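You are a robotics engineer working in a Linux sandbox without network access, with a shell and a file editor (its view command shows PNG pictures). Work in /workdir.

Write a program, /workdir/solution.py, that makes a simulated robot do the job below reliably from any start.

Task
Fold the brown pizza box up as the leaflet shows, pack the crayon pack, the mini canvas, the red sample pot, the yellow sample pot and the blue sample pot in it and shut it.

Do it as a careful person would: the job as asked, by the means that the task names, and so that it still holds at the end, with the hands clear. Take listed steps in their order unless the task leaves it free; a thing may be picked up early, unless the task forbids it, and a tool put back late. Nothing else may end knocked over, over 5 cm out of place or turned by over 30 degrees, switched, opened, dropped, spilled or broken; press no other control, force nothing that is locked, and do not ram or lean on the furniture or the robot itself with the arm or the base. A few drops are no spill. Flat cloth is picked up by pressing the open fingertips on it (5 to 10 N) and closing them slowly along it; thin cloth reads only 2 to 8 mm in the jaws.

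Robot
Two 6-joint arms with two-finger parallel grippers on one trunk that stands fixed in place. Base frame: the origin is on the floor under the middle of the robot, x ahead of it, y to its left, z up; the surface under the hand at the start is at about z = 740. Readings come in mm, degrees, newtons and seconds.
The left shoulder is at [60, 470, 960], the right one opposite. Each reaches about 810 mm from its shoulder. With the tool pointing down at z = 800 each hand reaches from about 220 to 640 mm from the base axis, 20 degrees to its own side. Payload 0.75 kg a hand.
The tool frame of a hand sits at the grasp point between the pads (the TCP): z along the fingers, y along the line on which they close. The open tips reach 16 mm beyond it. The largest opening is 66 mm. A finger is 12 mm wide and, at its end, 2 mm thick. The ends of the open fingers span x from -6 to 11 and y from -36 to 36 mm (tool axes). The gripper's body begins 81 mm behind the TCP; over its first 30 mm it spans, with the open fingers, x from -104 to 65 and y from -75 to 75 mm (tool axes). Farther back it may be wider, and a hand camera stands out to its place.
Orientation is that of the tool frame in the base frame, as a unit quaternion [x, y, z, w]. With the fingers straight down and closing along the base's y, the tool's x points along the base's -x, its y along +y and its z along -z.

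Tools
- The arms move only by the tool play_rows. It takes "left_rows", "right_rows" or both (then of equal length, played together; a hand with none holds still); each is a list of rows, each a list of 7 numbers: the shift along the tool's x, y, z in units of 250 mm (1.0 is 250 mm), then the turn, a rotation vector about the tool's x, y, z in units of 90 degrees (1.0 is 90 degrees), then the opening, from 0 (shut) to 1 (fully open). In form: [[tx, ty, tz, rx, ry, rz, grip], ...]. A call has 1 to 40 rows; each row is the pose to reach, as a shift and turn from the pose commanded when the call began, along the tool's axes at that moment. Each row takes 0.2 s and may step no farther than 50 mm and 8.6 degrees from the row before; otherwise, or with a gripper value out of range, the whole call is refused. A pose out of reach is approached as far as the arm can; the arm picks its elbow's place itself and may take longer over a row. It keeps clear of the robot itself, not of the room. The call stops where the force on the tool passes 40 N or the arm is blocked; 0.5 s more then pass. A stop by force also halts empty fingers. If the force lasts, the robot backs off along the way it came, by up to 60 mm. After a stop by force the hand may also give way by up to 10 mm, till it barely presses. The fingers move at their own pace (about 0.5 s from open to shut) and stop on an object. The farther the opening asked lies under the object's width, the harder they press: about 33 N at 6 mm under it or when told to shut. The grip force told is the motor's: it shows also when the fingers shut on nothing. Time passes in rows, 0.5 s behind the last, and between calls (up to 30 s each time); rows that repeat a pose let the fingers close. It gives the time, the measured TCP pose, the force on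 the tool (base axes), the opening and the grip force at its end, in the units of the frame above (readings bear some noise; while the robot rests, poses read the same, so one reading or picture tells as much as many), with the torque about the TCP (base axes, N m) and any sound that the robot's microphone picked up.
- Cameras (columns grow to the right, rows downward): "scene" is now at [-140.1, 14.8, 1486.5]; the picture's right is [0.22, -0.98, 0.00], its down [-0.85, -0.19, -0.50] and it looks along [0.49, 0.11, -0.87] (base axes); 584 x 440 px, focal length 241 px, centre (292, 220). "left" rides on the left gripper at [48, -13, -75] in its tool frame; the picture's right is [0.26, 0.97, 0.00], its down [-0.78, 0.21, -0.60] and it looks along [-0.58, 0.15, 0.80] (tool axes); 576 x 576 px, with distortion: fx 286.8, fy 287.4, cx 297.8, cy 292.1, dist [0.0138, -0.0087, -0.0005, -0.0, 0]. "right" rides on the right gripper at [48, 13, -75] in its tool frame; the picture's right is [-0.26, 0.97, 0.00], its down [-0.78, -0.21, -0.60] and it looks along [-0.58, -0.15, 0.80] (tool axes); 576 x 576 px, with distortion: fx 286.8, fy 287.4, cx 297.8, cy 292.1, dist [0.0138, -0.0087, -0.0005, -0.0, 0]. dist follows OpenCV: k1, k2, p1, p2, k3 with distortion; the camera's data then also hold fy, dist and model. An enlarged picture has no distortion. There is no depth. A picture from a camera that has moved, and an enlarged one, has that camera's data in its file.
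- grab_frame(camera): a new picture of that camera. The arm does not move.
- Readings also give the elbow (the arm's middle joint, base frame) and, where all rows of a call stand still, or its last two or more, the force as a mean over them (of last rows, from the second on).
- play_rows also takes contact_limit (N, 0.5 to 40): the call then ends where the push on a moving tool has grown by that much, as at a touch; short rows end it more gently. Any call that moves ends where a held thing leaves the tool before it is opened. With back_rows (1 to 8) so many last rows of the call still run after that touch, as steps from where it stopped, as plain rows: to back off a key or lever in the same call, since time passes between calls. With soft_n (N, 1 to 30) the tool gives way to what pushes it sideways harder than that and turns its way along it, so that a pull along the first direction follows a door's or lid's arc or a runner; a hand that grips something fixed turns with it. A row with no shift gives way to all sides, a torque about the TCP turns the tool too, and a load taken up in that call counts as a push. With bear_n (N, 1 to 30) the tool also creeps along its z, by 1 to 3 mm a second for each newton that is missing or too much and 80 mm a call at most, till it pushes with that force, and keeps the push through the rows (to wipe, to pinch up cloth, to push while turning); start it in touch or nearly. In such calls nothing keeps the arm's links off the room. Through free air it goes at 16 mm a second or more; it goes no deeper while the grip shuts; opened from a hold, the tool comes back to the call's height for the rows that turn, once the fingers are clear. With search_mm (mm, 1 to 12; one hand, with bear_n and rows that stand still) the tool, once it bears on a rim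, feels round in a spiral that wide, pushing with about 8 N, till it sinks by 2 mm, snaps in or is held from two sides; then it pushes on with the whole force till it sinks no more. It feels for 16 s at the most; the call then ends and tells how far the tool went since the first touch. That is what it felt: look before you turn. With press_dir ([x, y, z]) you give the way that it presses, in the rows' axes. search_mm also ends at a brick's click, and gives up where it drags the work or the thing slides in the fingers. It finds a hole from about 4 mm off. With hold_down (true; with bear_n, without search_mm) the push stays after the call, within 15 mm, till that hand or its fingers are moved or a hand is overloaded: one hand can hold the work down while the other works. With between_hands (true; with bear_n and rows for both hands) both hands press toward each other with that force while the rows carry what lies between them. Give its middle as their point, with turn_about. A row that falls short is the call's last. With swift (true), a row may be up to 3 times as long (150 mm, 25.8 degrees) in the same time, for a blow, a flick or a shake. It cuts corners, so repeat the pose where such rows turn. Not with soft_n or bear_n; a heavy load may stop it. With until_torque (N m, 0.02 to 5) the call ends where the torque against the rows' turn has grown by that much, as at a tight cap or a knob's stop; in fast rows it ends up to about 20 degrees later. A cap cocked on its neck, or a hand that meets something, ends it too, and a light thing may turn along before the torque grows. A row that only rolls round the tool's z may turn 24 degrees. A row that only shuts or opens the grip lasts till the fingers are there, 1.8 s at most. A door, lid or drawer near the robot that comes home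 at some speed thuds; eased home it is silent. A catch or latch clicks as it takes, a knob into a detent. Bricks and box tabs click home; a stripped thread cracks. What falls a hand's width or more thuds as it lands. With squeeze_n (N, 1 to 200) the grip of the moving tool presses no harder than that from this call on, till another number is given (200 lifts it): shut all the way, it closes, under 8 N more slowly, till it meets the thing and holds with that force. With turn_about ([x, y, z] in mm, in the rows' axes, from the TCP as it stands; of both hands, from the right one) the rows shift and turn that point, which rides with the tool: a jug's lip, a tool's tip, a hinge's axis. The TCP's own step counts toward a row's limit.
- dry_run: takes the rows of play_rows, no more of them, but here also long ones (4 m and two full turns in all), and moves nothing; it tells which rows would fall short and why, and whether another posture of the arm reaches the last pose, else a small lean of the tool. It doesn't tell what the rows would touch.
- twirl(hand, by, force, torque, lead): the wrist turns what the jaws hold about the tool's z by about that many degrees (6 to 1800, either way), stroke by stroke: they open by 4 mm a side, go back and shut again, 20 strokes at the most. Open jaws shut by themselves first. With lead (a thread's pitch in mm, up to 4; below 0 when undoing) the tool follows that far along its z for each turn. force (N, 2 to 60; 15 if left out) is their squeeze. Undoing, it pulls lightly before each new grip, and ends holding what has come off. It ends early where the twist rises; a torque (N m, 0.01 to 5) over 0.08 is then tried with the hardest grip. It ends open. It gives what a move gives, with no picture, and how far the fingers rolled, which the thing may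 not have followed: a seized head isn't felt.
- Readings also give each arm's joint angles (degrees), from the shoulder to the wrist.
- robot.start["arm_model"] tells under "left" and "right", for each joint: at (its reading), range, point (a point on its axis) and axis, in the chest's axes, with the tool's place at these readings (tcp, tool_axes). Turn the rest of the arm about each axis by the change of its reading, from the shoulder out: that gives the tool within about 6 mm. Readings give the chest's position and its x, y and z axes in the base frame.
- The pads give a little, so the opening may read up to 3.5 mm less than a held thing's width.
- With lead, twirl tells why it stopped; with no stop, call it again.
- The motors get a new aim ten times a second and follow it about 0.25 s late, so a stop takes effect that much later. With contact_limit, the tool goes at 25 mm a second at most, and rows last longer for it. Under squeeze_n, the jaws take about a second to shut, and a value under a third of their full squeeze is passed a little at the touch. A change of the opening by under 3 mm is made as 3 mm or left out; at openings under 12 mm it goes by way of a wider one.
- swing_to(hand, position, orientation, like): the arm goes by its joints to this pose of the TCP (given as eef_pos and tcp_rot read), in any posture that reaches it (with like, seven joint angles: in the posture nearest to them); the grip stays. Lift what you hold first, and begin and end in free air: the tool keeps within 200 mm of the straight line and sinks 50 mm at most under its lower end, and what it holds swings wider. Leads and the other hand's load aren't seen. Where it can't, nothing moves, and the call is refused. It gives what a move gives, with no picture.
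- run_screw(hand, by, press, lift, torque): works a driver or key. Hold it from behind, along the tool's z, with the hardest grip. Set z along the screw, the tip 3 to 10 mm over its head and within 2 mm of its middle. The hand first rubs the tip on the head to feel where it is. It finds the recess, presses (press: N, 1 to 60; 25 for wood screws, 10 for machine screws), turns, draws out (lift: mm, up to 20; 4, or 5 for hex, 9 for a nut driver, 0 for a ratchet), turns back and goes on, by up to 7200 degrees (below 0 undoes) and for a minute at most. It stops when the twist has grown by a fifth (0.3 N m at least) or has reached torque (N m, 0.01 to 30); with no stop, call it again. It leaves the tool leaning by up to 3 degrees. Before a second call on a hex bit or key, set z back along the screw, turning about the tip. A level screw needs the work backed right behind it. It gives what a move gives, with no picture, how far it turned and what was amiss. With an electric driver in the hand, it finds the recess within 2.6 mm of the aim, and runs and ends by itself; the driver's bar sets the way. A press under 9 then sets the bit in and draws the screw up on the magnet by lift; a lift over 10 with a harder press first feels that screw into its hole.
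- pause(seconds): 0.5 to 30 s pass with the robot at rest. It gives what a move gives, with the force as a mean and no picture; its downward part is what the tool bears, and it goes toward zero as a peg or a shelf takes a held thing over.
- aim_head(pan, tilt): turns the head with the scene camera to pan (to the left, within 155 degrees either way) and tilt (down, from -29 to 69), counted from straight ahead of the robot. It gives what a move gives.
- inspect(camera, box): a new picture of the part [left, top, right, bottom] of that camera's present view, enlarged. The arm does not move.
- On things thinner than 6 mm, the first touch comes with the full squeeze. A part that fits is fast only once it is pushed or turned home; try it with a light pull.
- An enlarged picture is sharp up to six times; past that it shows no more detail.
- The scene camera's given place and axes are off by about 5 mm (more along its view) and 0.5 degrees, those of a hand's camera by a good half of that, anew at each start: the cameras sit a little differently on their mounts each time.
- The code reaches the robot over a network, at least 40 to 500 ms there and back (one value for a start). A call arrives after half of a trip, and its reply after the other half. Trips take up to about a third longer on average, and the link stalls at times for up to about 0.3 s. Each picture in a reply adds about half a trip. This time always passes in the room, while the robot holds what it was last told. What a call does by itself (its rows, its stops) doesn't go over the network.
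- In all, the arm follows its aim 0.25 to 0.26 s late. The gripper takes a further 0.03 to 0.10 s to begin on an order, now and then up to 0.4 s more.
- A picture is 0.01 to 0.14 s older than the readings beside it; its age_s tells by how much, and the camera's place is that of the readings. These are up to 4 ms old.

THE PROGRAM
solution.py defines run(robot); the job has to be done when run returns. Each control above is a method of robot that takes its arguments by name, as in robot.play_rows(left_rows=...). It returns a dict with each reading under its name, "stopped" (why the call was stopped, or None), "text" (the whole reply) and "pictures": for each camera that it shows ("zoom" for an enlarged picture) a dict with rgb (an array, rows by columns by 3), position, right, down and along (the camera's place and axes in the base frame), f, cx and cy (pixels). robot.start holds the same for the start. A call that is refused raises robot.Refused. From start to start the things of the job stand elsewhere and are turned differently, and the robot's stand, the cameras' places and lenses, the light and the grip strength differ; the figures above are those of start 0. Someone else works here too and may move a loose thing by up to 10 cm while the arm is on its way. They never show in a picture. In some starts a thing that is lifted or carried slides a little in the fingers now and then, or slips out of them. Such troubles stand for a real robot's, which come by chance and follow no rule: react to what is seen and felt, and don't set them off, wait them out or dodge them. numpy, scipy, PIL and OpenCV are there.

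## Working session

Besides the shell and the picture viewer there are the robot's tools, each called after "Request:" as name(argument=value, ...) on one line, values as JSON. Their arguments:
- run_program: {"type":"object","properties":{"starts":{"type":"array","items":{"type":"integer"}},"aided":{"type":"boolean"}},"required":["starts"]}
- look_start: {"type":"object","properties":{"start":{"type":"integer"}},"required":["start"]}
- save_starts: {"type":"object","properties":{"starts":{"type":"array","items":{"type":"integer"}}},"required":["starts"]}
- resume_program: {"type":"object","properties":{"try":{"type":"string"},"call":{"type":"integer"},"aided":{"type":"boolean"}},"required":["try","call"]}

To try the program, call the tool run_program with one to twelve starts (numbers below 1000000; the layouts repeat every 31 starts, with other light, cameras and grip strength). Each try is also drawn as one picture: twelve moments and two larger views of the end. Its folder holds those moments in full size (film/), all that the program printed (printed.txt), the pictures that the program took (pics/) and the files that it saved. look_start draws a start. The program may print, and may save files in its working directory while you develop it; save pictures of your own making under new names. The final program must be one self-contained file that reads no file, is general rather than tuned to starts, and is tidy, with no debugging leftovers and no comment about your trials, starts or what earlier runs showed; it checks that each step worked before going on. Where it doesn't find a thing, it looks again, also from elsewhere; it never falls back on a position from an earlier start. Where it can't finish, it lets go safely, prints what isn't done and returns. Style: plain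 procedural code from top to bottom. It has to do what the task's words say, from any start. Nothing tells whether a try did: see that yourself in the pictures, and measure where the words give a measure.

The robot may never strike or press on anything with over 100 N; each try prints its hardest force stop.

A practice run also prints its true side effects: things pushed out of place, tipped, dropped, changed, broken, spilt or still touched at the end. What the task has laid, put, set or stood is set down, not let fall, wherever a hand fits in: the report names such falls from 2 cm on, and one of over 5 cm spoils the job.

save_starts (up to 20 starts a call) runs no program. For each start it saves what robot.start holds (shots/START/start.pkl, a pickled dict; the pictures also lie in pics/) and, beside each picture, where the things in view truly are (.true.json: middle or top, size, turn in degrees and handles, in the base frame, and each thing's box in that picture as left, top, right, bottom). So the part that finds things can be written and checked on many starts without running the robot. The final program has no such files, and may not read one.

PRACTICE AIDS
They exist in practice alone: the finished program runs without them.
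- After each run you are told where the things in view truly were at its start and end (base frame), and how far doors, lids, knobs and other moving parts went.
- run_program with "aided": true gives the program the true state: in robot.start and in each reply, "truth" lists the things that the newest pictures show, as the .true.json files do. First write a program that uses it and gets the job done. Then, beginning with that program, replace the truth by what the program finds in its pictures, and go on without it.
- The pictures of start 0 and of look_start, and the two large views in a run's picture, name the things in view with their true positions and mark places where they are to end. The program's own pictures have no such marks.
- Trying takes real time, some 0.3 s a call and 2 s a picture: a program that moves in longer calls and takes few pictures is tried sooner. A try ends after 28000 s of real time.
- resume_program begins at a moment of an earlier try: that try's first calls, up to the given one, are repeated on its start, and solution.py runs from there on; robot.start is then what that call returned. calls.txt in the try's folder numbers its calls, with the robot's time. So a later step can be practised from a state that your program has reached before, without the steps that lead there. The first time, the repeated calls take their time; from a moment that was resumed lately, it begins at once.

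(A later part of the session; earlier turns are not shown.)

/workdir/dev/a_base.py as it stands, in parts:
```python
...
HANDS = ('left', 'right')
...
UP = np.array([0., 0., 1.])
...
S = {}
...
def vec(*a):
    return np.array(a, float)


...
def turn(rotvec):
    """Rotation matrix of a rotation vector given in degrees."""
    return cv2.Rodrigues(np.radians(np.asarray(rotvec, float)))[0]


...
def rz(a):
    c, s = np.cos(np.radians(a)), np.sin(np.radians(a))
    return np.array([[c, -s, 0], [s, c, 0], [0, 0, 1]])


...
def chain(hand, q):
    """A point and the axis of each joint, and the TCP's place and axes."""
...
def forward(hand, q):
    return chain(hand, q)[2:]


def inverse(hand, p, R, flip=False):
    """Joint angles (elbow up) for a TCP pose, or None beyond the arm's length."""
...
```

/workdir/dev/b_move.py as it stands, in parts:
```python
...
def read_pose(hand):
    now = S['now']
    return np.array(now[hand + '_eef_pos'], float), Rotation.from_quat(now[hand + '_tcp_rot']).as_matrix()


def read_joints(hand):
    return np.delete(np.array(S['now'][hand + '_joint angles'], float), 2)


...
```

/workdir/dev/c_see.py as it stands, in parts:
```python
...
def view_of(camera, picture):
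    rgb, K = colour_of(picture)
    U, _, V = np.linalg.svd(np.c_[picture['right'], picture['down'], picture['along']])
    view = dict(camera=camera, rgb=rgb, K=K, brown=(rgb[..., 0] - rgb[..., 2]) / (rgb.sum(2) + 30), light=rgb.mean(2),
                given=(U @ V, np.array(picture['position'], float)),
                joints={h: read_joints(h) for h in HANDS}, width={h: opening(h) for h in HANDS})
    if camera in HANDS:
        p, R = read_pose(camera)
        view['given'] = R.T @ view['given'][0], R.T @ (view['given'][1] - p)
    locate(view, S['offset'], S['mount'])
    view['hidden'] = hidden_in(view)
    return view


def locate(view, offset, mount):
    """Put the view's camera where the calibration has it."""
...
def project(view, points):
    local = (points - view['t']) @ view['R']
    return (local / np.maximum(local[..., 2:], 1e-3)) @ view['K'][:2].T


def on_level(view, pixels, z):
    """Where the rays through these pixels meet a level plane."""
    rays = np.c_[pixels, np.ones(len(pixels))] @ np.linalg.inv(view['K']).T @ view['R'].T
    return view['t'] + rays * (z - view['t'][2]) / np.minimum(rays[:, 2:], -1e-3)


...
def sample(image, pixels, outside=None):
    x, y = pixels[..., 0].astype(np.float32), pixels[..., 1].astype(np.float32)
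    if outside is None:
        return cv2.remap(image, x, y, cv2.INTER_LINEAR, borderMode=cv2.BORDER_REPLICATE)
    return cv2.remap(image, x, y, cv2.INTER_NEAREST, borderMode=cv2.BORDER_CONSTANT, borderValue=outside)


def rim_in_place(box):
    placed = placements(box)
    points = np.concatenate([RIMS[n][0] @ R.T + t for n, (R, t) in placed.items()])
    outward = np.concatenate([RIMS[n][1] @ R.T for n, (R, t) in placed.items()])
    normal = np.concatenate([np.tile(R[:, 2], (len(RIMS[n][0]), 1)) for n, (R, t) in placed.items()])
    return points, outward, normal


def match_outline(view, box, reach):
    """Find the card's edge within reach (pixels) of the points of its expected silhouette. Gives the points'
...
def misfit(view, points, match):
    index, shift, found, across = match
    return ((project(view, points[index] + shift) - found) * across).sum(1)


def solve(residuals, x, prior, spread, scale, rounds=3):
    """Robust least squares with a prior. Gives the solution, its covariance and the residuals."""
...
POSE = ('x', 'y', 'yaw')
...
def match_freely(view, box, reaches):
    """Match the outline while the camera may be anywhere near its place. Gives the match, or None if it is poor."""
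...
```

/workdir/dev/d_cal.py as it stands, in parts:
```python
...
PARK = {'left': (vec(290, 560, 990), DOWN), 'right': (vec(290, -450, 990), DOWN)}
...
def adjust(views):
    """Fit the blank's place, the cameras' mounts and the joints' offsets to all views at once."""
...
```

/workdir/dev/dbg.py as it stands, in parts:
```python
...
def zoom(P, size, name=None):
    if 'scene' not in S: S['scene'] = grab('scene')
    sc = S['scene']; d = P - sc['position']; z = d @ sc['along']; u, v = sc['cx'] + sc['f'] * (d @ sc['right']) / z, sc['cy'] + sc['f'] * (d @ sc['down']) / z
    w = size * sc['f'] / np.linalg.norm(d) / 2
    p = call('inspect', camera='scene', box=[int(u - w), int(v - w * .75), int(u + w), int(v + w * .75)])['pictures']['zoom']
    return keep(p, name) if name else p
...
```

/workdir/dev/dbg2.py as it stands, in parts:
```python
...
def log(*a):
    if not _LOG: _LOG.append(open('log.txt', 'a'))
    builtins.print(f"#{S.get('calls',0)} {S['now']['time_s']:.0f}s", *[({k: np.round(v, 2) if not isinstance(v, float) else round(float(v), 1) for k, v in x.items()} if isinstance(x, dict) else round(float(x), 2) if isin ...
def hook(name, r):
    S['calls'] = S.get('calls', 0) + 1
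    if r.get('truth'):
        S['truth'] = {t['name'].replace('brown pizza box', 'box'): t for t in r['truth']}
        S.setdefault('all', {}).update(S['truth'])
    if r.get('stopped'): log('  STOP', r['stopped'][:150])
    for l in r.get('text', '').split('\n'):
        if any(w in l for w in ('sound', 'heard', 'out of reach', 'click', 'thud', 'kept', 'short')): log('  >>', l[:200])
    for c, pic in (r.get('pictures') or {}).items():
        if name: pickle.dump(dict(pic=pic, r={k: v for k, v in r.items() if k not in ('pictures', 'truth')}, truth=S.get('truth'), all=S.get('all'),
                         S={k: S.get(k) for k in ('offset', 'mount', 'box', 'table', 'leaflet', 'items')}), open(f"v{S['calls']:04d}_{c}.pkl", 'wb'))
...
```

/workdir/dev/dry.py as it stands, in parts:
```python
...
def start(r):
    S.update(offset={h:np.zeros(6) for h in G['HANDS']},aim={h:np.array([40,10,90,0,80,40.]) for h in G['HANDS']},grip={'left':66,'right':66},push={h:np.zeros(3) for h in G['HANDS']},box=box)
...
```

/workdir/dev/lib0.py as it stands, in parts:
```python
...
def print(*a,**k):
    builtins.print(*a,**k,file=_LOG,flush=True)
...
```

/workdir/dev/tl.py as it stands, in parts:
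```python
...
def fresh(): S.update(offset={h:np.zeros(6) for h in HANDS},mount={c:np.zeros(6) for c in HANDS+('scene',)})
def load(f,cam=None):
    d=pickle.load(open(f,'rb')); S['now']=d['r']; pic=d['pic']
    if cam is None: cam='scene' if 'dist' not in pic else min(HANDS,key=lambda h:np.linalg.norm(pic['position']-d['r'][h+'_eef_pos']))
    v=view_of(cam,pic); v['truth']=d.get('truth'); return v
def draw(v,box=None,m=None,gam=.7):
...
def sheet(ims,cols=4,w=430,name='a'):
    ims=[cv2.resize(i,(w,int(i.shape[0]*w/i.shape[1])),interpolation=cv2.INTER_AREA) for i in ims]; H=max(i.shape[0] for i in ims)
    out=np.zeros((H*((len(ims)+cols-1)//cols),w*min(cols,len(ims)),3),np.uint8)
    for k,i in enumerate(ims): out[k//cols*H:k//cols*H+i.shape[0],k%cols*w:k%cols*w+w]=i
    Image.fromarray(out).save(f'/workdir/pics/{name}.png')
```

```bash
cd /workdir; for d in runs/070*; do ls -l --time-style=full-iso $d/v*.pkl | awk '{print $7}' | sed -n '1p;$p' | tr '\n' ' '; echo; done; du -sh runs; df -h /workdir | tail -1
cat > dev/v8.py <<'E'
exec(open('dev/tl.py').read()); exec(open('dev/d_cal.py').read())
d=pickle.load(open(sorted(glob.glob(sys.argv[1]+'/v*.pkl'))[-1],'rb')); S.update(d['S']); box=S['box']
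V=[load(f'runs/006_start1/h{k}.pkl') for k in range(48)]; pts=rim_in_place(box)[0]
for h in HANDS:
    E=[]
    for v in V:
        if v['camera']!=h: continue
        R0,t0=v['R'],v['t']; y=np.zeros(6); p0,Q0=forward(h,v['joints'][h]+S['offset'][h]); tipp=p0+16*Q0[:,2]
        def sety(y): D=turn(y[:3]); v['R'],v['t']=D@R0,tipp+D@(t0-tipp)+y[3:]
        for reach in(10,6,4,3):
            sety(y); m=match_outline(v,box,reach)
            def res(y): sety(y); return misfit(v,pts,m)
            y,C,r=solve(res,y,0*y,vec(.5,.5,.5,2,2,2),max(.3,reach/8))
        E.append(np.r_[y,np.sqrt(np.diag(C))[3:].max(),tipp])
    E=np.array(E); E=E[E[:,6]<.8]; print(E.round(1)); print(h,'mean',E[:,:6].mean(0),'sd',E[:,:6].std(0))
E
python3 dev/v8.py runs/070_start1
```

```text
04:12:41.258427377 04:13:44.247709018 
04:12:42.930427377 04:13:50.857521345 
04:12:44.210427377 04:13:58.360899216 
04:12:49.490427377 04:13:55.053346607 
668M	runs
/dev/vda        252G  2.2G   79G   3% /
[[  0.2  -0.2  -0.1   0.4   0.7   1.5   0.4 348.  220.  802.7]
 [  0.1  -0.2   0.1   0.8   1.4  -1.2   0.4 336.7  20.2 860.2]
 [ -0.3  -0.1  -0.    0.2   1.2  -0.3   0.3 424.  269.5 840.3]
 [  0.1  -0.2  -0.   -1.    1.3   0.4   0.5 432.5 170.2 865.4]
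 [ -0.1  -0.1   0.1   0.7  -0.5   0.6   0.6 389.1 247.3 849.4]
 [ -0.1  -0.4   0.1   0.5  -1.3   0.6   0.5 391.7 191.1 820.1]
 [ -0.1  -0.2   0.2  -0.9   0.1   0.1   0.4 433.5 211.9 843.1]
 [  0.2  -0.1   0.1  -0.3   0.1  -0.5   0.8 339.4 141.6 866.4]
 [  0.   -0.2  -0.1   0.    0.7  -0.6   0.6 406.4 208.9 850.5]]
left mean [-0.01 -0.19  0.05  0.05  0.4   0.08] sd [0.14 0.09 0.09 0.62 0.84 0.76]
[[  0.1   0.1  -0.1   4.4  -1.1  -1.    0.5 319.5 150.2 862.2]
 [ -0.    0.4   0.1   2.3   1.1   0.5   0.6 343.9  48.4 846. ]
 [ -0.3   0.4  -0.8  -0.4   1.7  -0.2   0.5 418.7 -26.1 870.5]
 [ -0.    0.3   0.1  -1.   -0.2   0.7   0.5 369.4 -62.3 788.5]
 [ -0.1  -0.1  -0.1   3.6  -1.2  -1.8   0.7 342.7 132.7 862.6]
 [ -0.    0.1  -0.1  -1.4  -0.2   0.8   0.8 429.8  49.  802.7]
 [ -0.2   0.3  -0.2   0.1   1.5   1.2   0.8 421.  -61.  788.5]
 [  0.    0.1   0.1   1.7   1.6   0.3   0.4 367.1 -45.7 834. ]
 [  0.2  -0.2   0.1   2.   -1.3  -0.6   0.6 339.8 110.3 816.6]]
right mean [-0.04  0.16 -0.1   1.25  0.21 -0.01] sd [0.15 0.19 0.25 1.94 1.2  0.91]
```

```bash
cd /workdir; python3 - <<'E'
s=open('dev/b_move.py').read()
s=s.replace("""    return np.delete(np.array(S['now'][hand + '_joint angles'], float), 2)
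""","""    told = np.delete(np.array(S['now'][hand + '_joint angles'], float), 2)
    finer = inverse(hand, *read_pose(hand), told[4] < 0)
    return finer if finer is not None and abs(finer - told).max() < 0.5 else told
""")
open('dev/b_move.py','w').write(s)
s=open('dev/c_see.py').read()
s=s.replace("        p, R = read_pose(camera)\n","        p, R = forward(camera, view['joints'][camera])\n")
open('dev/c_see.py','w').write(s)
E
cat > dev/v9.py <<'E'
exec(open('dev/tl.py').read()); exec(open('dev/d_cal.py').read())
sets=[]
for run,fs in [('runs/070_start1',sorted(glob.glob('runs/006_start1/h*.pkl')))]+[(f'runs/070_start{s}',[]) for s in(1,16,26,28)]:
    F=sorted(glob.glob(run+'/v*.pkl')); d=pickle.load(open(F[-1],'rb')); S.update(d['S']); V=[]
    for f in [f for f in F if 'zoom' in f][:1]+(fs or [f for f in F if 'left' in f or 'right' in f]):
        v=load(f); v['match']=match_freely(v,S['box'],(12,8,5,3,3))
        if v['match']:
            V.append({k:v[k] for k in('camera','K','given','joints','match')})
    sets.append((dict(d['S']),V)); print(run,len(V),adjust(V),S['box'],S['offset'],S['mount'])
pickle.dump(sets,open('dev/sets.pkl','wb'))
E
python3 dev/v9.py | sed 's/array//g; s/np.float64//g'
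```

```text
Traceback (most recent call last):
  File "/workdir/dev/v9.py", line 6, in <module>
    v=load(f); v['match']=match_freely(v,S['box'],(12,8,5,3,3))
  File "<string>", line 10, in load
  File "<string>", line 110, in view_of
  File "<string>", line 19, in read_joints
KeyError: 'left_joint angles'
```

```bash
cd /workdir; sed -i "s/r={k: v for k, v in r.items() if k not in ('pictures', 'truth')}/r={k: v for k, v in S['now'].items() if k not in ('pictures', 'truth')}/" dev/dbg2.py
sed -i "s/d=pickle.load(open(f,'rb')); S\['now'\]=d\['r'\]; pic=d\['pic'\]/d=pickle.load(open(f,'rb')); pic=d['pic']; S['now']=d['r'] if 'left_eef_pos' in d['r'] else pickle.load(open(sorted(glob.glob(os.path.dirname(f)+'\/v*scene.pkl'))[0],'rb'))['r']/" dev/tl.py
python3 dev/v9.py | sed 's/array//g; s/np.float64//g'
```

```text
Traceback (most recent call last):
  File "/workdir/dev/v9.py", line 6, in <module>
    v=load(f); v['match']=match_freely(v,S['box'],(12,8,5,3,3))
  File "<string>", line 10, in load
  File "<string>", line 110, in view_of
  File "<string>", line 19, in read_joints
KeyError: 'left_joint angles'
```

```bash
cd /workdir; python3 - <<'E'
import pickle,glob
for f in sorted(glob.glob('runs/070_start1/v*.pkl'))[:4]+['runs/006_start1/h0.pkl']:
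    d=pickle.load(open(f,'rb')); print(f,list(d['r']))
E
grep -n "def load" -A3 dev/tl.py
```

```text
runs/070_start1/v0004_scene.pkl ['stopped', 'text', 'taken']
runs/070_start1/v0005_zoom.pkl ['stopped', 'text', '2.93 times; it has an f, cx and cy of its own']
runs/070_start1/v0007_left.pkl ['stopped', 'text', 'taken']
runs/070_start1/v0009_left.pkl ['stopped', 'text', 'taken']
runs/006_start1/h0.pkl ['stopped', 'text', 'time_s', 'left_eef_pos', 'left_tcp_rot', 'left_ft_force', 'left_moment', 'left_grip_width', 'left_grasp_force', 'left_joint angles', 'left_elbow', 'right_eef_pos', 'right_tcp_rot', 'right_ft_force', 'right_moment', 'right_grip_width', 'right_grasp_force', 'right_joint angles', 'right_elbow', "left joints allow a turn about the tool's z of", 'chest position', 'chest axes', 'head pan, tilt', 'truth']
7:def load(f,cam=None):
8-    d=pickle.load(open(f,'rb')); pic=d['pic']; S['now']=d['r'] if 'left_eef_pos' in d['r'] else pickle.load(open(sorted(glob.glob(os.path.dirname(f)+'/v*scene.pkl'))[0],'rb'))['r']
9-    if cam is None: cam='scene' if 'dist' not in pic else min(HANDS,key=lambda h:np.linalg.norm(pic['position']-d['r'][h+'_eef_pos']))
10-    v=view_of(cam,pic); v['truth']=d.get('truth'); return v
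```

```bash
cd /workdir; python3 - <<'E'
exec(open('dev/tl.py').read()); exec(open('dev/d_cal.py').read())
for s in(1,16,26,28):
    st=pickle.load(open(f'shots/{s}/start.pkl','rb')); fresh(); S['now']=st; M={h:view_of(h,st['pictures'][h])['given'] for h in HANDS}
    for f in glob.glob(f'runs/070_start{s}/v*.pkl'):
        d=pickle.load(open(f,'rb')); r={}
        for h in HANDS:
            p,R=PARK[h]
            if h in f:
                pic=d['pic']; R=np.c_[pic['right'],pic['down'],pic['along']]@M[h][0].T; R=Rotation.from_matrix(R).as_matrix(); p=pic['position']-R@M[h][1]
            r.update({h+'_eef_pos':p,h+'_tcp_rot':Rotation.from_matrix(R).as_quat(),h+'_joint angles':np.insert(inverse(h,p,R),2,0),h+'_grip_width':66})
        d['r']=r; pickle.dump(d,open(f,'wb'))
E
python3 dev/v9.py | sed 's/array//g; s/np.float64//g'
cat > dev/v10.py <<'E'
exec(open('dev/tl.py').read()); exec(open('dev/d_cal.py').read())
sets=pickle.load(open('dev/sets.pkl','rb'))
def levers(h,q):
    P,A,p,R=chain(h,q); L=lambda c:(np.cross(c-P,-UP)*A).sum(1)/300
    return L(p-120*R[:,2]),L(P[3]),L(P[2]),L(p-120*R[:,2]-40*R[:,0])-L(p-120*R[:,2])
for st,V in sets:
    for v in V:
        if v['camera'] in HANDS: v['lev']=levers(v['camera'],v['joints'][v['camera']])
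for st,V in sets:
  for name,sp in(('plain',[0]*12),('sag',[1]*5+[0]*7),('sag+len',[1]*5+[2]*3+[0]*4),('sag+scale',[1]*5+[0]*3+[1,1,1,1])):
    x=np.concatenate([[st['box'][k] for k in POSE]]+[st['offset'][h] for h in HANDS]+[st['mount'][c] for c in('scene',)+HANDS]+[np.zeros(12)])
    def res(x):
        global UPPER_ARM,FOREARM,HAND
        box=dict(zip(POSE,x)); off=dict(zip(HANDS,x[3:15].reshape(2,6))); mt=dict(zip(('scene',)+HANDS,x[15:33].reshape(3,6))); e=x[33:]
        pts=rim_in_place(dict(x=0,y=0,yaw=0)); P=pts[0]+pts[1]*e[8]+[0,0,e[11]]; P=(P*[1+e[9]/150,1+e[10]/300,1])@rz(box['yaw']).T+[box['x'],box['y'],0]
        UPPER_ARM,FOREARM,HAND=vec(60,0,300+e[5]),300+e[6],200+e[7]; out=[]
        for v in V:
            c=v['camera']; o=off
            if c in HANDS: a,b,d,g=v['lev']; o={c:off[c]+a*vec(0,e[0],e[1],e[2],e[3],0)+vec(0,e[4]*d[1],0,0,0,0)}
            locate(v,o,mt); out.append(misfit(v,P,v['match'])*(3 if c=='scene' else 1))
        return np.concatenate(out)
    prior=np.r_[x[:3],np.zeros(42)]; spread=np.r_[50,50,10,[2.]*12,[.4]*3,[5.]*3,([.25]*3+[3.]*3)*2,np.array(sp)+1e-4]
    for sc in(3,1.5,1,1): x,C,r=solve(res,x,prior,spread,sc,2)
    print(name,np.median(abs(r)).round(3),np.sqrt(np.mean(np.minimum(r*r,4))).round(3),x[:3],x[33:][np.array(sp)>0])
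  print()
E
python3 dev/v10.py
```

```text
Traceback (most recent call last):
  File "/workdir/dev/v9.py", line 9, in <module>
    sets.append((dict(d['S']),V)); print(run,len(V),adjust(V),S['box'],S['offset'],S['mount'])
                                                    ~~~~~~^^^
  File "<string>", line 88, in adjust
KeyError: 'aim'
Traceback (most recent call last):
  File "/workdir/dev/v10.py", line 2, in <module>
    sets=pickle.load(open('dev/sets.pkl','rb'))
                     ~~~~^^^^^^^^^^^^^^^^^^^^^
FileNotFoundError: [Errno 2] No such file or directory: 'dev/sets.pkl'
```

```bash
cd /workdir; echo "S['aim']={h:np.zeros(6) for h in HANDS}" >> dev/tl.py; python3 dev/v9.py | sed 's/array//g; s/np.float64//g' | cut -c1-400;  python3 dev/v10.py
```

```text
runs/070_start1 47 0.44880968646878083 {'x': (381.7751370003303), 'y': (60.797162224181115), 'yaw': (-7.757531352305403)} {'left': ([-0.65,  0.22,  0.07,  0.04,  0.27,  0.63]), 'right': ([ 1.89,  0.22, -0.35, -3.18, -2.27, -1.67])} {'scene': ([ 0.03, -0.86, -0.67, -0.08, -1.32,  5.07]), 'left': ([-0.36,  0.05,  0.02, -1.32,  0.26,  4.94]), 'right': ([-0.16,  0.1 ,  0.05,  4.35, -0.47,  1.79])}
runs/070_start1 15 0.22942142041141966 {'x': (381.96293405273656), 'y': (64.06959688854377), 'yaw': (-7.932158666472182)} {'left': ([-0.84,  0.22,  0.01,  0.03,  0.53,  0.36]), 'right': ([ 2.15,  0.11, -0.39, -3.5 , -2.38, -1.13])} {'scene': ([ 0.04, -0.82, -0.53, -0.15,  2.01,  4.43]), 'left': ([-0.36,  0.06,  0.04, -1.13,  0.3 ,  5.27]), 'right': ([-0.15,  0.1 ,  0.06,  4.98,  0.33,  4.03])}
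runs/070_start16 15 0.31337241018101103 {'x': (284.2100107613488), 'y': (22.04293036167968), 'yaw': (-2.9540378629415978)} {'left': ([ 0.47,  0.07, -0.17, -0.45, -0.13, -1.59]), 'right': ([-0.61, -0.31, -0.08,  1.62,  0.87, -0.76])} {'scene': ([-0.08,  0.03, -0.23, -0.77,  0.54, -0.93]), 'left': ([-0.08, -0.11, -0.06,  0.76,  0.8 ,  2.74]), 'right': ([-0.17, -0.11, -0.11,  4.36,  3.75,  2.26])}
runs/070_start26 16 0.2215361746302651 {'x': (347.81861748287184), 'y': (163.31984548668788), 'yaw': (38.226245230951676)} {'left': ([ 0.19,  0.03,  0.15, -1.18,  0.25, -0.2 ]), 'right': ([-0.13,  0.11, -0.43,  0.92,  0.6 , -0.49])} {'scene': ([ 0.07,  0.37, -0.87, -1.24,  0.42,  0.33]), 'left': ([ 0.05,  0.1 ,  0.1 , -4.69, -1.89,  6.21]), 'right': ([-0.21,  0.33,  0.21, -0.03,  3.17, -2.75])}
runs/070_start28 15 0.20763055078716874 {'x': (436.866866338379), 'y': (345.7963671297629), 'yaw': (16.650095916495175)} {'left': ([-0.17,  0.17, -0.23, -0.04, -0.32, -2.6 ]), 'right': ([-0.53, -0.56,  0.48,  2.35, -2.04,  1.54])} {'scene': ([-0.36,  0.28,  0.06,  7.14,  4.37, -8.68]), 'left': ([-0.02,  0.02,  0.08, -3.78, -1.3 ,  6.69]), 'right': ([-0.14,  0.09,  0.13, -1.7 , -5.43, -2.19])}
plain 0.425 0.889 [382.08  61.24  -7.71] []
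sag 0.355 0.842 [383.34  60.79  -7.86] [ 0.26  0.06  1.2  -0.14 -0.65]
sag+len 0.332 0.835 [382.59  60.69  -7.83] [ 0.49 -0.12  1.57 -0.03 -0.55 -1.48  1.04  1.68]
sag+scale 0.379 0.798 [383.42  61.28  -7.81] [ 0.23 -0.11  0.63  0.05 -0.56  0.68  0.16  0.99 -0.96]

plain 0.212 0.437 [381.99  64.09  -7.89] []
sag 0.21 0.43 [382.36  64.15  -7.89] [-0.17  0.15  0.22 -0.23  0.1 ]
sag+len 0.207 0.43 [382.14  64.11  -7.89] [-0.17  0.09  0.23 -0.16  0.06 -0.16 -0.38  2.24]
sag+scale 0.208 0.411 [382.38  64.19  -7.88] [-0.17  0.13  0.06 -0.33  0.1   0.39 -0.3  -0.15  0.42]

plain 0.294 0.545 [284.15  21.94  -2.96] []
sag 0.212 0.502 [285.99  21.94  -2.94] [-0.06  0.07  0.21 -0.28 -0.33]
sag+len 0.199 0.484 [285.02  21.96  -2.97] [-0.06 -0.17  0.14 -0.25 -0.48 -0.75 -0.83  0.96]
sag+scale 0.182 0.457 [285.55  21.91  -2.94] [-0.14 -0.16 -0.08 -0.54 -0.11  0.46  0.01  0.45  1.38]

plain 0.206 0.441 [347.87 163.18  38.24] []
sag 0.19 0.414 [348.74 163.35  38.25] [ 0.06 -0.26 -0.11  0.05 -0.25]
sag+len 0.18 0.402 [348.4  163.48  38.29] [ 0.16 -0.39 -0.1   0.07 -0.2  -0.41  0.84  0.7 ]
sag+scale 0.19 0.397 [348.38 163.46  38.29] [ 0.04 -0.33 -0.28 -0.1  -0.18  0.42 -0.2  -0.24  0.93]

plain 0.199 0.451 [436.95 346.    16.65] []
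sag 0.197 0.44 [436.45 345.87  16.7 ] [-0.36  0.54  0.36 -0.15  0.31]
sag+len 0.174 0.425 [434.94 344.91  16.72] [ 0.16  0.03  0.24  0.12 -0.1  -2.19  0.11  0.76]
sag+scale 0.186 0.403 [436.03 345.47  16.71] [-0.42  0.36  0.12 -0.19  0.49  0.49 -0.16  0.45  1.86]
```

```bash
cd /workdir; cat > dev/v11.py <<'E'
exec(open('dev/tl.py').read()); ims=[]
for s in(1,16,26,28):
    F=sorted(glob.glob(f'runs/070_start{s}/v*zoom.pkl'))[-3:]
    for f in F:
        S.update(pickle.load(open(f,'rb'))['S']); ims.append(draw(load(f)))
sheet(ims,3,584)
E
python3 dev/v11.py
```

```text
(no output)
```

View /workdir/pics/a.png

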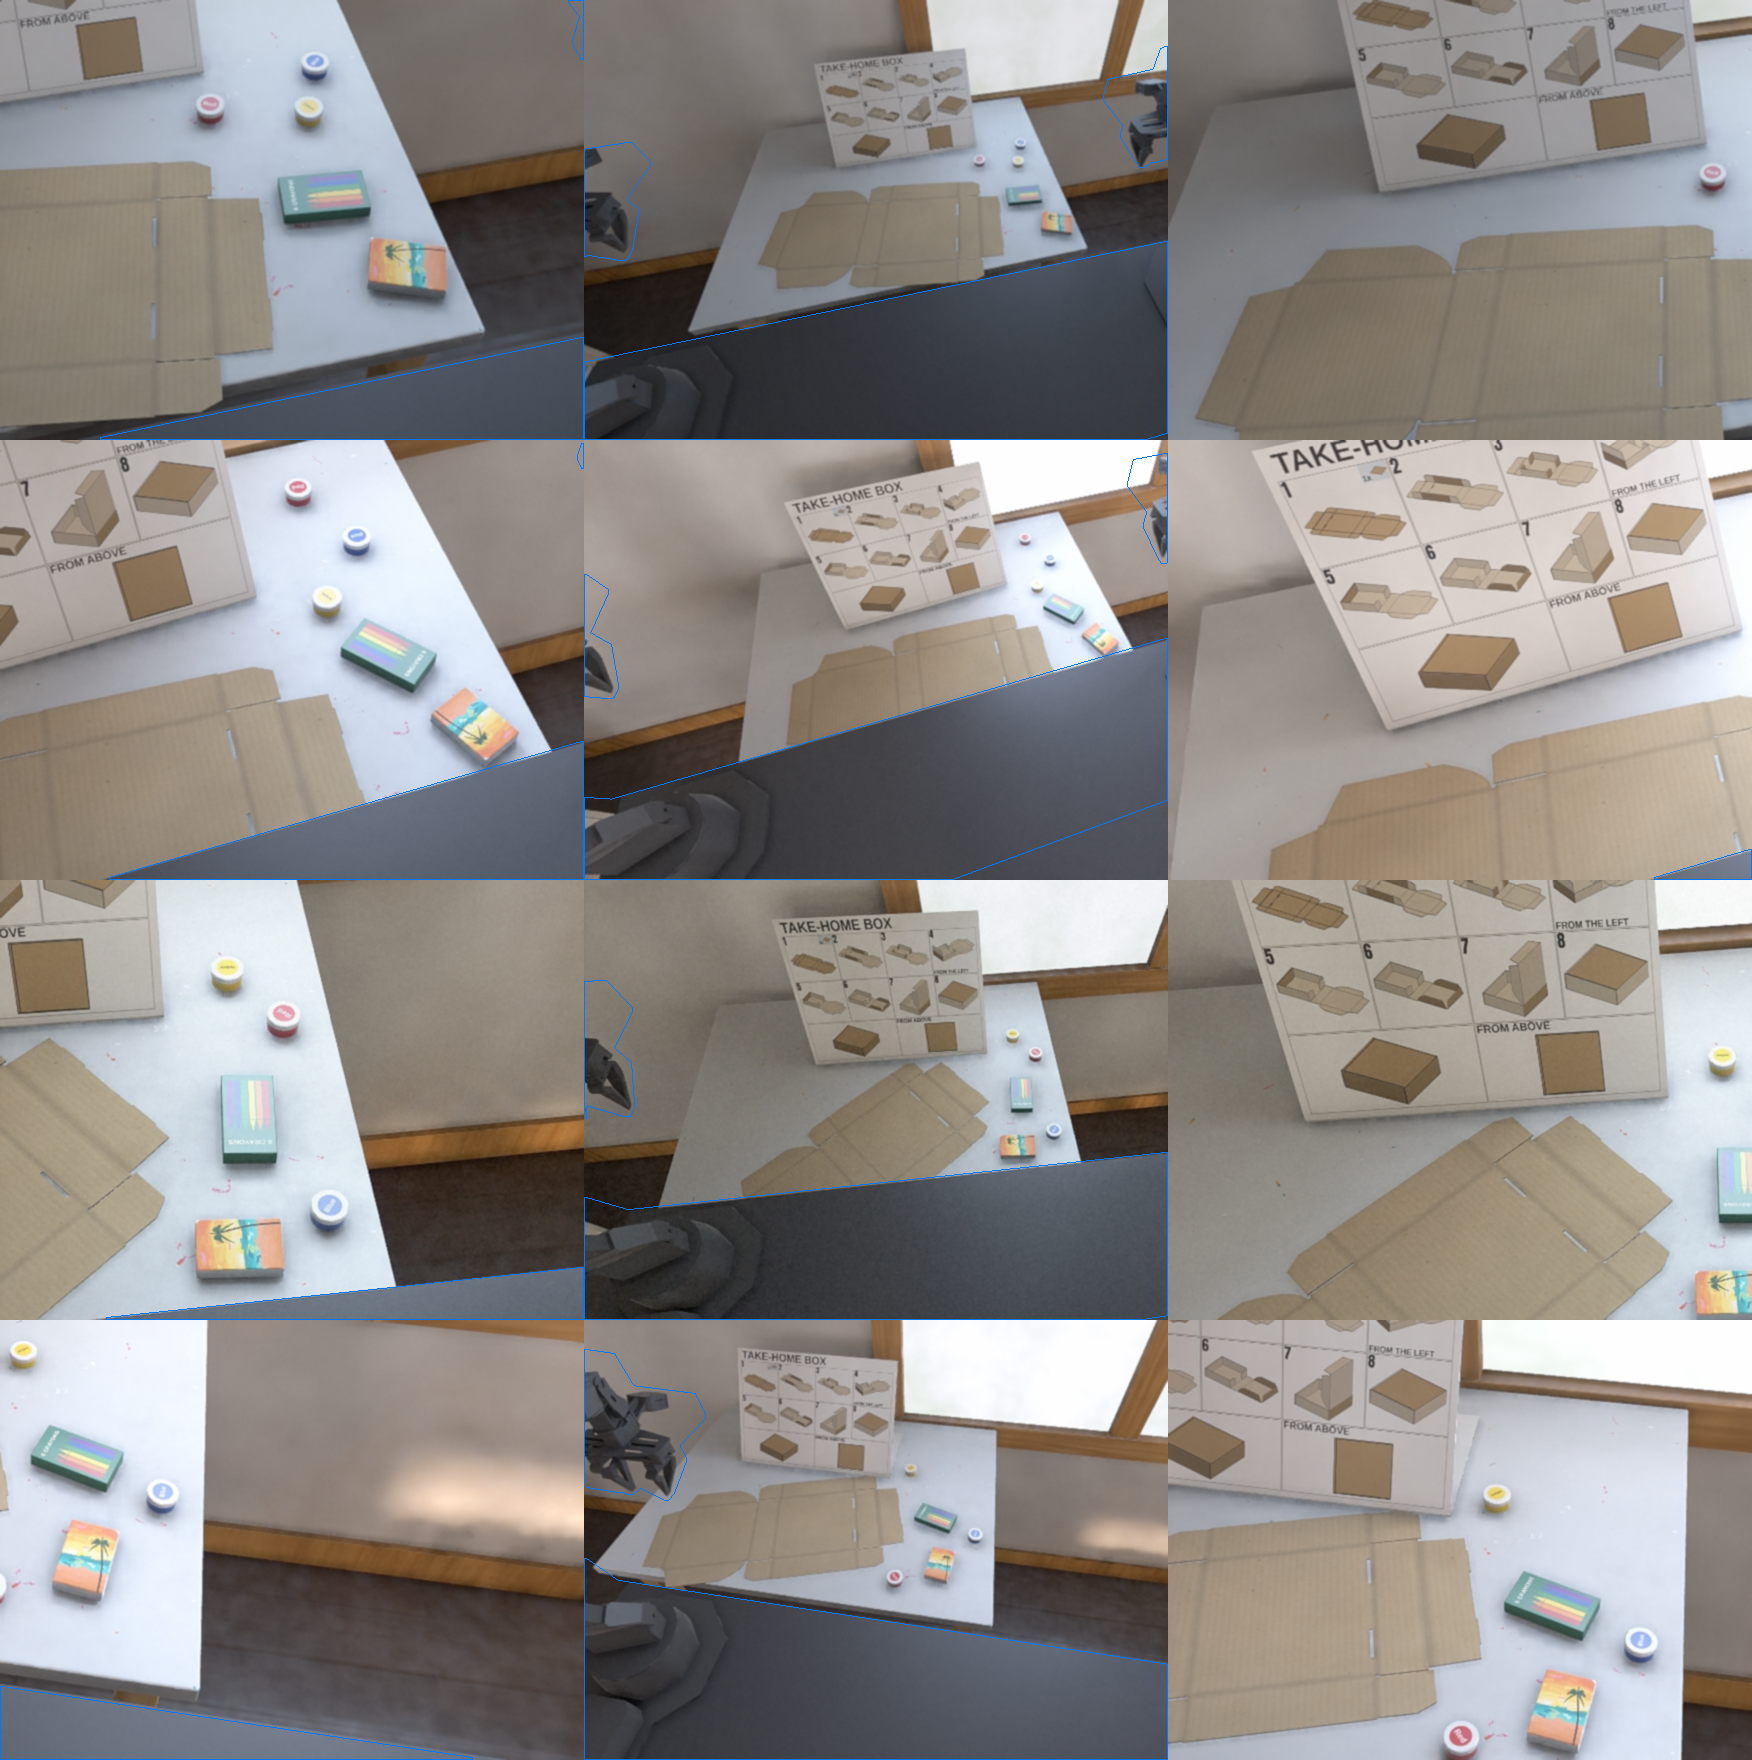

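```bash
cd /workdir; cat > dev/v12.py <<'E'
exec(open('dev/tl.py').read()); ims=[]
f=sorted(glob.glob(f'runs/070_start1/v*zoom.pkl'))[-2]; S.update(pickle.load(open(f,'rb'))['S']); v=load(f)
print(on_level(v,np.array([[231,63],[381,49.]]),1005),on_level(v,np.array([[251,166],[392,146.]]),740))
f=sorted(glob.glob(f'runs/070_start26/v*zoom.pkl'))[-2]; S.update(pickle.load(open(f,'rb'))['S']); v=load(f)
print(on_level(v,np.array([[188,39],[394,31.]]),1005),on_level(v,np.array([[231,183],[402,172.]]),740))
N={'crayon pack':17,'mini canvas':16,'red sample pot':19,'yellow sample pot':19,'blue sample pot':19}
rows=[]
for s in(1,16,26,28):
    f=sorted(glob.glob(f'runs/070_start{s}/v*zoom.pkl'))[-3]; d=pickle.load(open(f,'rb')); S.update(d['S']); v=load(f); row=[]
    for n,z in N.items():
        t=d['all'][n]; g=np.arange(-60,60,.6); P=np.stack(np.meshgrid(g,g,[0],indexing='ij'),-1)[:,:,0]@rz(t['yaw']).T+[*t['centre'][:2],740+z]
        row.append(sample(v['rgb'],project(v,P)))
    im=np.hstack(row); L=np.log(im+8); a=L[...,0]-L[...,1]; b=L[...,2]-L[...,1]
    rows+=[im,np.dstack([128+200*a,128-100*(a+b),128+200*b])]
Image.fromarray(np.clip(np.vstack(rows),0,255).astype(np.uint8)).save('pics/a.png')
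E
python3 dev/v12.py
```

```text
[[ 790.17  293.8  1005.  ]
 [ 779.19 -122.07 1005.  ]] [[ 646.41  303.36  740.  ]
 [ 642.2  -121.47  740.  ]]
[[ 712.15  355.12 1005.  ]
 [ 698.35  -61.89 1005.  ]] [[571.14 364.71 740.  ]
 [560.68 -56.79 740.  ]]
```

View /workdir/pics/a.png

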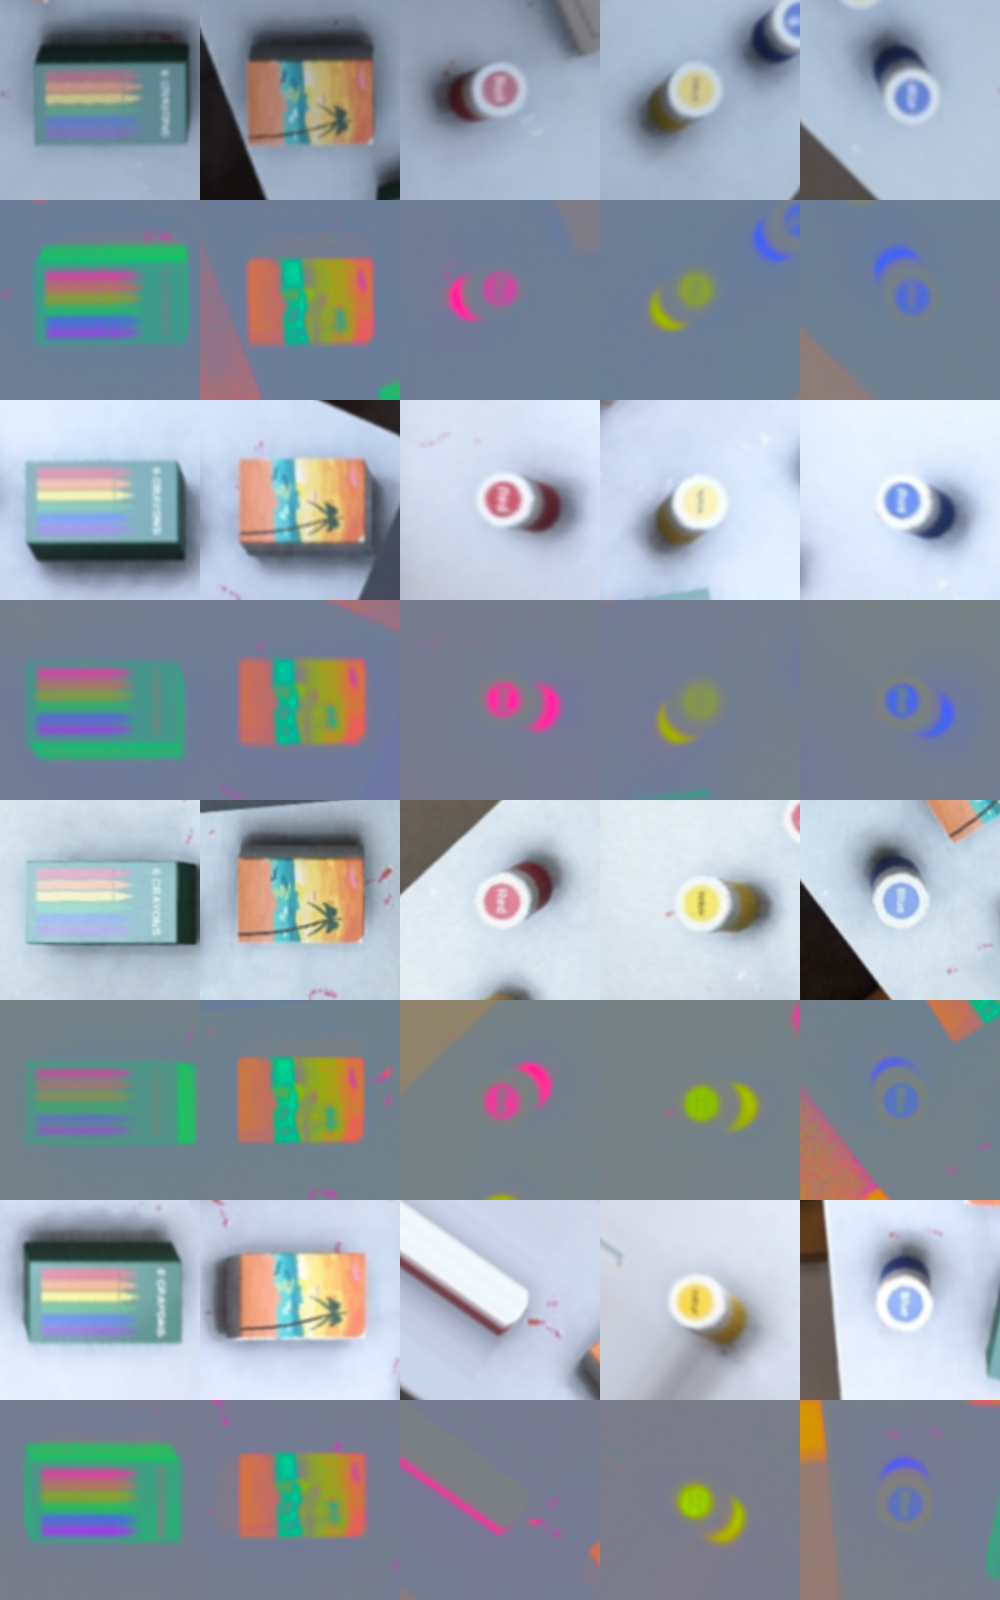

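```bash
cd /workdir; for n in 020 023 038 043 044 045 047 050 067; do echo "--- $n"; f=runs/${n}_start1/solution.py; awk '/^def run\(/{p=1} p' $f | cut -c1-420; done
```

```text
--- 020
def run(robot):
    start_motion(robot); hook('',robot.start); known(); look()
    h='left'
    jump(h,vec(400,250,900),DOWN)
    jump('right',aim('right')[0]+60*UP,aim('right')[1])
    pin('right',B(0,-75),force=20); look()
    plough(h,B(91,30),Bd(-1,0),51.3,1,skew=20,top=165,N=7,lean=4)
    zoom(B(0,0,20),450)
    plough(h,B(-91,30),Bd(1,0),51.3,-1,top=160,skew=10,lean=4,N=7)
    zoom(B(0,0,20),450)
--- 023
def run(robot):
    start_motion(robot); hook('',robot.start); known(); look()
    h='left'
    jump(h,vec(400,150,900),DOWN)
    jump('right',aim('right')[0]+60*UP,aim('right')[1])
    pin('right',B(0,-75),force=20); look()
    ear(h,1,1,-1); ear(h,-1,1,1)
    unpin('right'); jump('right',vec(380,-150,900),DOWN)
    pin('left',B(0,60),force=15,tilt=20,toward=Bd(0,-1)); look()
    ear('right',1,-1,1); ear('right',-1,-1,-1)
    zoom(B(0,0,20),400)
--- 038
def run(robot):
    start_motion(robot); hook('',robot.start); known(); look()
    jump('left',aim('left')[0]+60*UP,aim('left')[1])
    jump('right',vec(380,-150,900),DOWN)
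    pin('left',B(0,-60),force=25,tilt=30,toward=Bd(0,-1)); look()
    h='right'; s=1
    for k in range(3):
        sidelift(h,B(0,-94.6),Bd(0,1),Bd(1,0),88,86,-1)
        if A('front wall')>6: break
    unpin('left'); pin('left',B(0,50),force=18,tilt=25,toward=Bd(0,-1)); look(); H=B(0,-94.6); n=Bd(0,1)
    ax=np.cross(UP,n)
    def inn(x,z,g,t,f=None): return tip(H+x*n+z*UP,turn(ax*-t)@frame(-UP,s*n),s,g,f)
    def two(x,z,g,t,f=None): return tip(H+x*n+z*UP,turn(ax*-t)@frame(-UP,s*n),-s,g,f)
    jump(h,*two(-116,90,66,40)); move(h,two(-116,90,66,40),two(-114,8,66,40))
    for w in((-97,16,66,40),(-85,38,66,40),(-62,55,66,40),(-35,52,66,30),(-2,40,66,15)):
        move(h,two(*w),step=8); ang(w)
    call('pause',seconds=2)
    move(h,two(-40,45,66,15),two(-70,110,66,15)); look()
    move(h,inn(-95,125,0,20),inn(-95,55,0,20))
    for w in((-55,62,0,20),(-30,74,0,20),(0,80,10,20),(16,78,30,20),(29,68,50,20),(37,54,60,20),(36,36,52,15),(28,24,38,10),(17,16,24,5),(11,14,14,0),(5,14,3,0)):
        move(h,inn(*w),step=6); ang(w)
        if w[2]>=30 or w[3]<10: st(h)
    zoom(H,300)
    move(h,inn(15,18,25,0)); move(h,inn(15,80,25,0)); look(); zoom(B(0,0),400)
--- 043
def run(robot):
    start_motion(robot); hook('',robot.start); known(); look()
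    jump('left',aim('left')[0]+60*UP,aim('left')[1])
    h='right'; s=1
    pin('left',B(0,50),force=18,tilt=25,toward=Bd(0,-1)); look(); H=B(0,-94.6); n=Bd(0,1)
    ax=np.cross(UP,n)
    def inn(x,z,g,t,f=None): return tip(H+x*n+z*UP,turn(ax*-t)@frame(-UP,s*n),s,g,None if f is None else f[0]*n+f[1]*UP)
    def rel():
        p,R=pose(h); g=opening(h); a=p+R@vec(3,s*g/2,16)-H; b=p+R@vec(3,-s*g/2,16)-H; f=S['push'][h]
        log('     in',np.r_[a@n,a[2]],'out',np.r_[b@n,b[2]],'ff',np.r_[f@n,f[2]],S['now'][h+'_grasp_force'],'Lz',S['now']['left_ft_force'][2])
    jump(h,*inn(-95,125,40,40)); move(h,inn(-95,125,40,40),inn(-90,60,40,40),inn(-60,78,40,40),inn(-30,94,40,40))
    for w in((-5,99,40,40),(10,96,40,40,(2,-1)),(18,88,40,40,(2,-3)),(21,77,40,40,(1,-3)),(21,66,38,40,(0,-5)),(21,58,35,40,(0,-5)),(21,53,33,40,(0,-5)),(36,54,50,35,(0,-3)),(38,42,48,25,(0,-3)),(32,28,38,15,(0,-2)),(22,18,25,6,(0,-1)),(14,13,16,0,(0,-1)),(6,12,8,0,(0,0)),(5.5,12,3,0,(0,0)),(5.5,9,6,0,(0,-15))):
        move(h,inn(*w),step=6); ang(w[:2]); rel()
    zoom(H,300)
    move(h,inn(15,14,25,0)); move(h,inn(15,80,25,0)); st(h); look(); zoom(B(0,0),400)
--- 044
def run(robot):
    start_motion(robot); hook('',robot.start); known(); resync(left=18); look()
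    h='right'; s=1
    H=B(0,-94.6); n=Bd(0,1)
    ax=np.cross(UP,n)
    def inn(x,z,g,t,f=None): return tip(H+x*n+z*UP,turn(ax*-t)@frame(-UP,s*n),s,g,None if f is None else f[0]*n+f[1]*UP)
    def rel():
        p,R=pose(h); g=opening(h); a=p+R@vec(3,s*g/2,16)-H; b=p+R@vec(3,-s*g/2,16)-H; f=S['push'][h]
        log('     in',np.r_[a@n,a[2]],'out',np.r_[b@n,b[2]],'ff',np.r_[f@n,f[2]],S['now'][h+'_grasp_force'],'Lz',S['now']['left_ft_force'][2])
    rel()
    for w in((44,40,54,25,(0,-3)),(40,25,47,15,(0,-3)),(32,14,37,6,(0,-3)),(25,7,29,0,(0,-3)),(16,7,18,0,(0,-1)),(9,8,10,0,(0,0)),(5.5,8,3,0,(0,0)),(5.5,7,6,0,(0,-15))):
        move(h,inn(*w),step=6); ang(w[:2]); rel()
    zoom(H,300)
    move(h,inn(15,14,25,0)); move(h,inn(15,80,25,0)); st(h); look(); zoom(B(0,0),400)
--- 045
def run(robot):
    start_motion(robot); hook('',robot.start); known(); resync(left=18); look()
    h='right'; c=B(0,-94.6+3.5,53.5)
    R=frame(-UP,Bd(1,0)*-1)
    if joint_room(inverse(h,c+30*UP,R))<10: R=frame(-UP,Bd(1,0))
    jump(h,*tip(c+60*UP,R)); move(h,tip(c+30*UP,R),tip(c+2*UP,R),step=8)
    for f in(5,10,15,20,25,30):
        move(h,tip(c,R,push=-f*UP)); ang(f); st(h); log([l for l in S['now']['text'].split('\n') if not l.startswith(('left_','right_','time','chest','head'))][:4], [k for k in S['now'] if not k.startswith(('left_','right_'))] if f==5 else '')
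    move(h,tip(c+40*UP,R)); look(); unpin('left'); look()
--- 047
def run(robot):
    start_motion(robot); hook('',robot.start); known(); resync(); look()
    jump('left',vec(400,330,900),DOWN)
    jump('right',vec(380,-200,900),DOWN); drag('left',B(0,-122),at=(0,130)); jump('left',vec(400,330,900),DOWN)
    pin('right',B(0,168),force=22,tilt=30); look()
    h='left'
    raise_flap(h,B(-87.5,250),Bd(1,0),44,-1,Bd(0,-1),5,125,name='left lid wing')
    raise_flap(h,B(87.5,250),Bd(-1,0),44,1,Bd(0,-1),15,125,name='right lid wing')
    raise_flap(h,B(0,328.8),Bd(0,-1),44.4,-1,Bd(1,0),0,125,name='lid flap')
    zoom(B(0,200),450)
--- 050
def run(robot):
    start_motion(robot); hook('',robot.start); known(); resync(right=22); look(); fine()
    h='left'
    fold(h,B(-87.5,215),Bd(1,0),44,-1,Bd(0,-1),0,125,name='left lid wing'); fine()
    H=B(0,328.8); n=Bd(0,-1); s=-1; R0=frame(-UP,s*n); r=32
    def at(x,z,f=None): return tip(H+x*n+z*UP,R0,-s,66,f)
    jump(h,*at(-35,80)); move(h,at(-35,30),at(0,30),at(20,24),at(30,12,-3*UP),at(33,4,-6*UP),step=7); call('pause',seconds=3); ang('flat'); st(h)
    move(h,at(20,28),at(-25,32),at(-28,80),step=10); look(); zoom(B(0,200),450)
--- 067
def run(robot):
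    start_motion(robot); hook('',robot.start); known(); resync(right=22); look(); fine()
    crease('left',B(-87.5,265),Bd(1,0),-1); crease('left',B(87.5,265),Bd(-1,0),1,z=10)
    jump('left',vec(400,330,900),DOWN); unpin('right'); pack()
```

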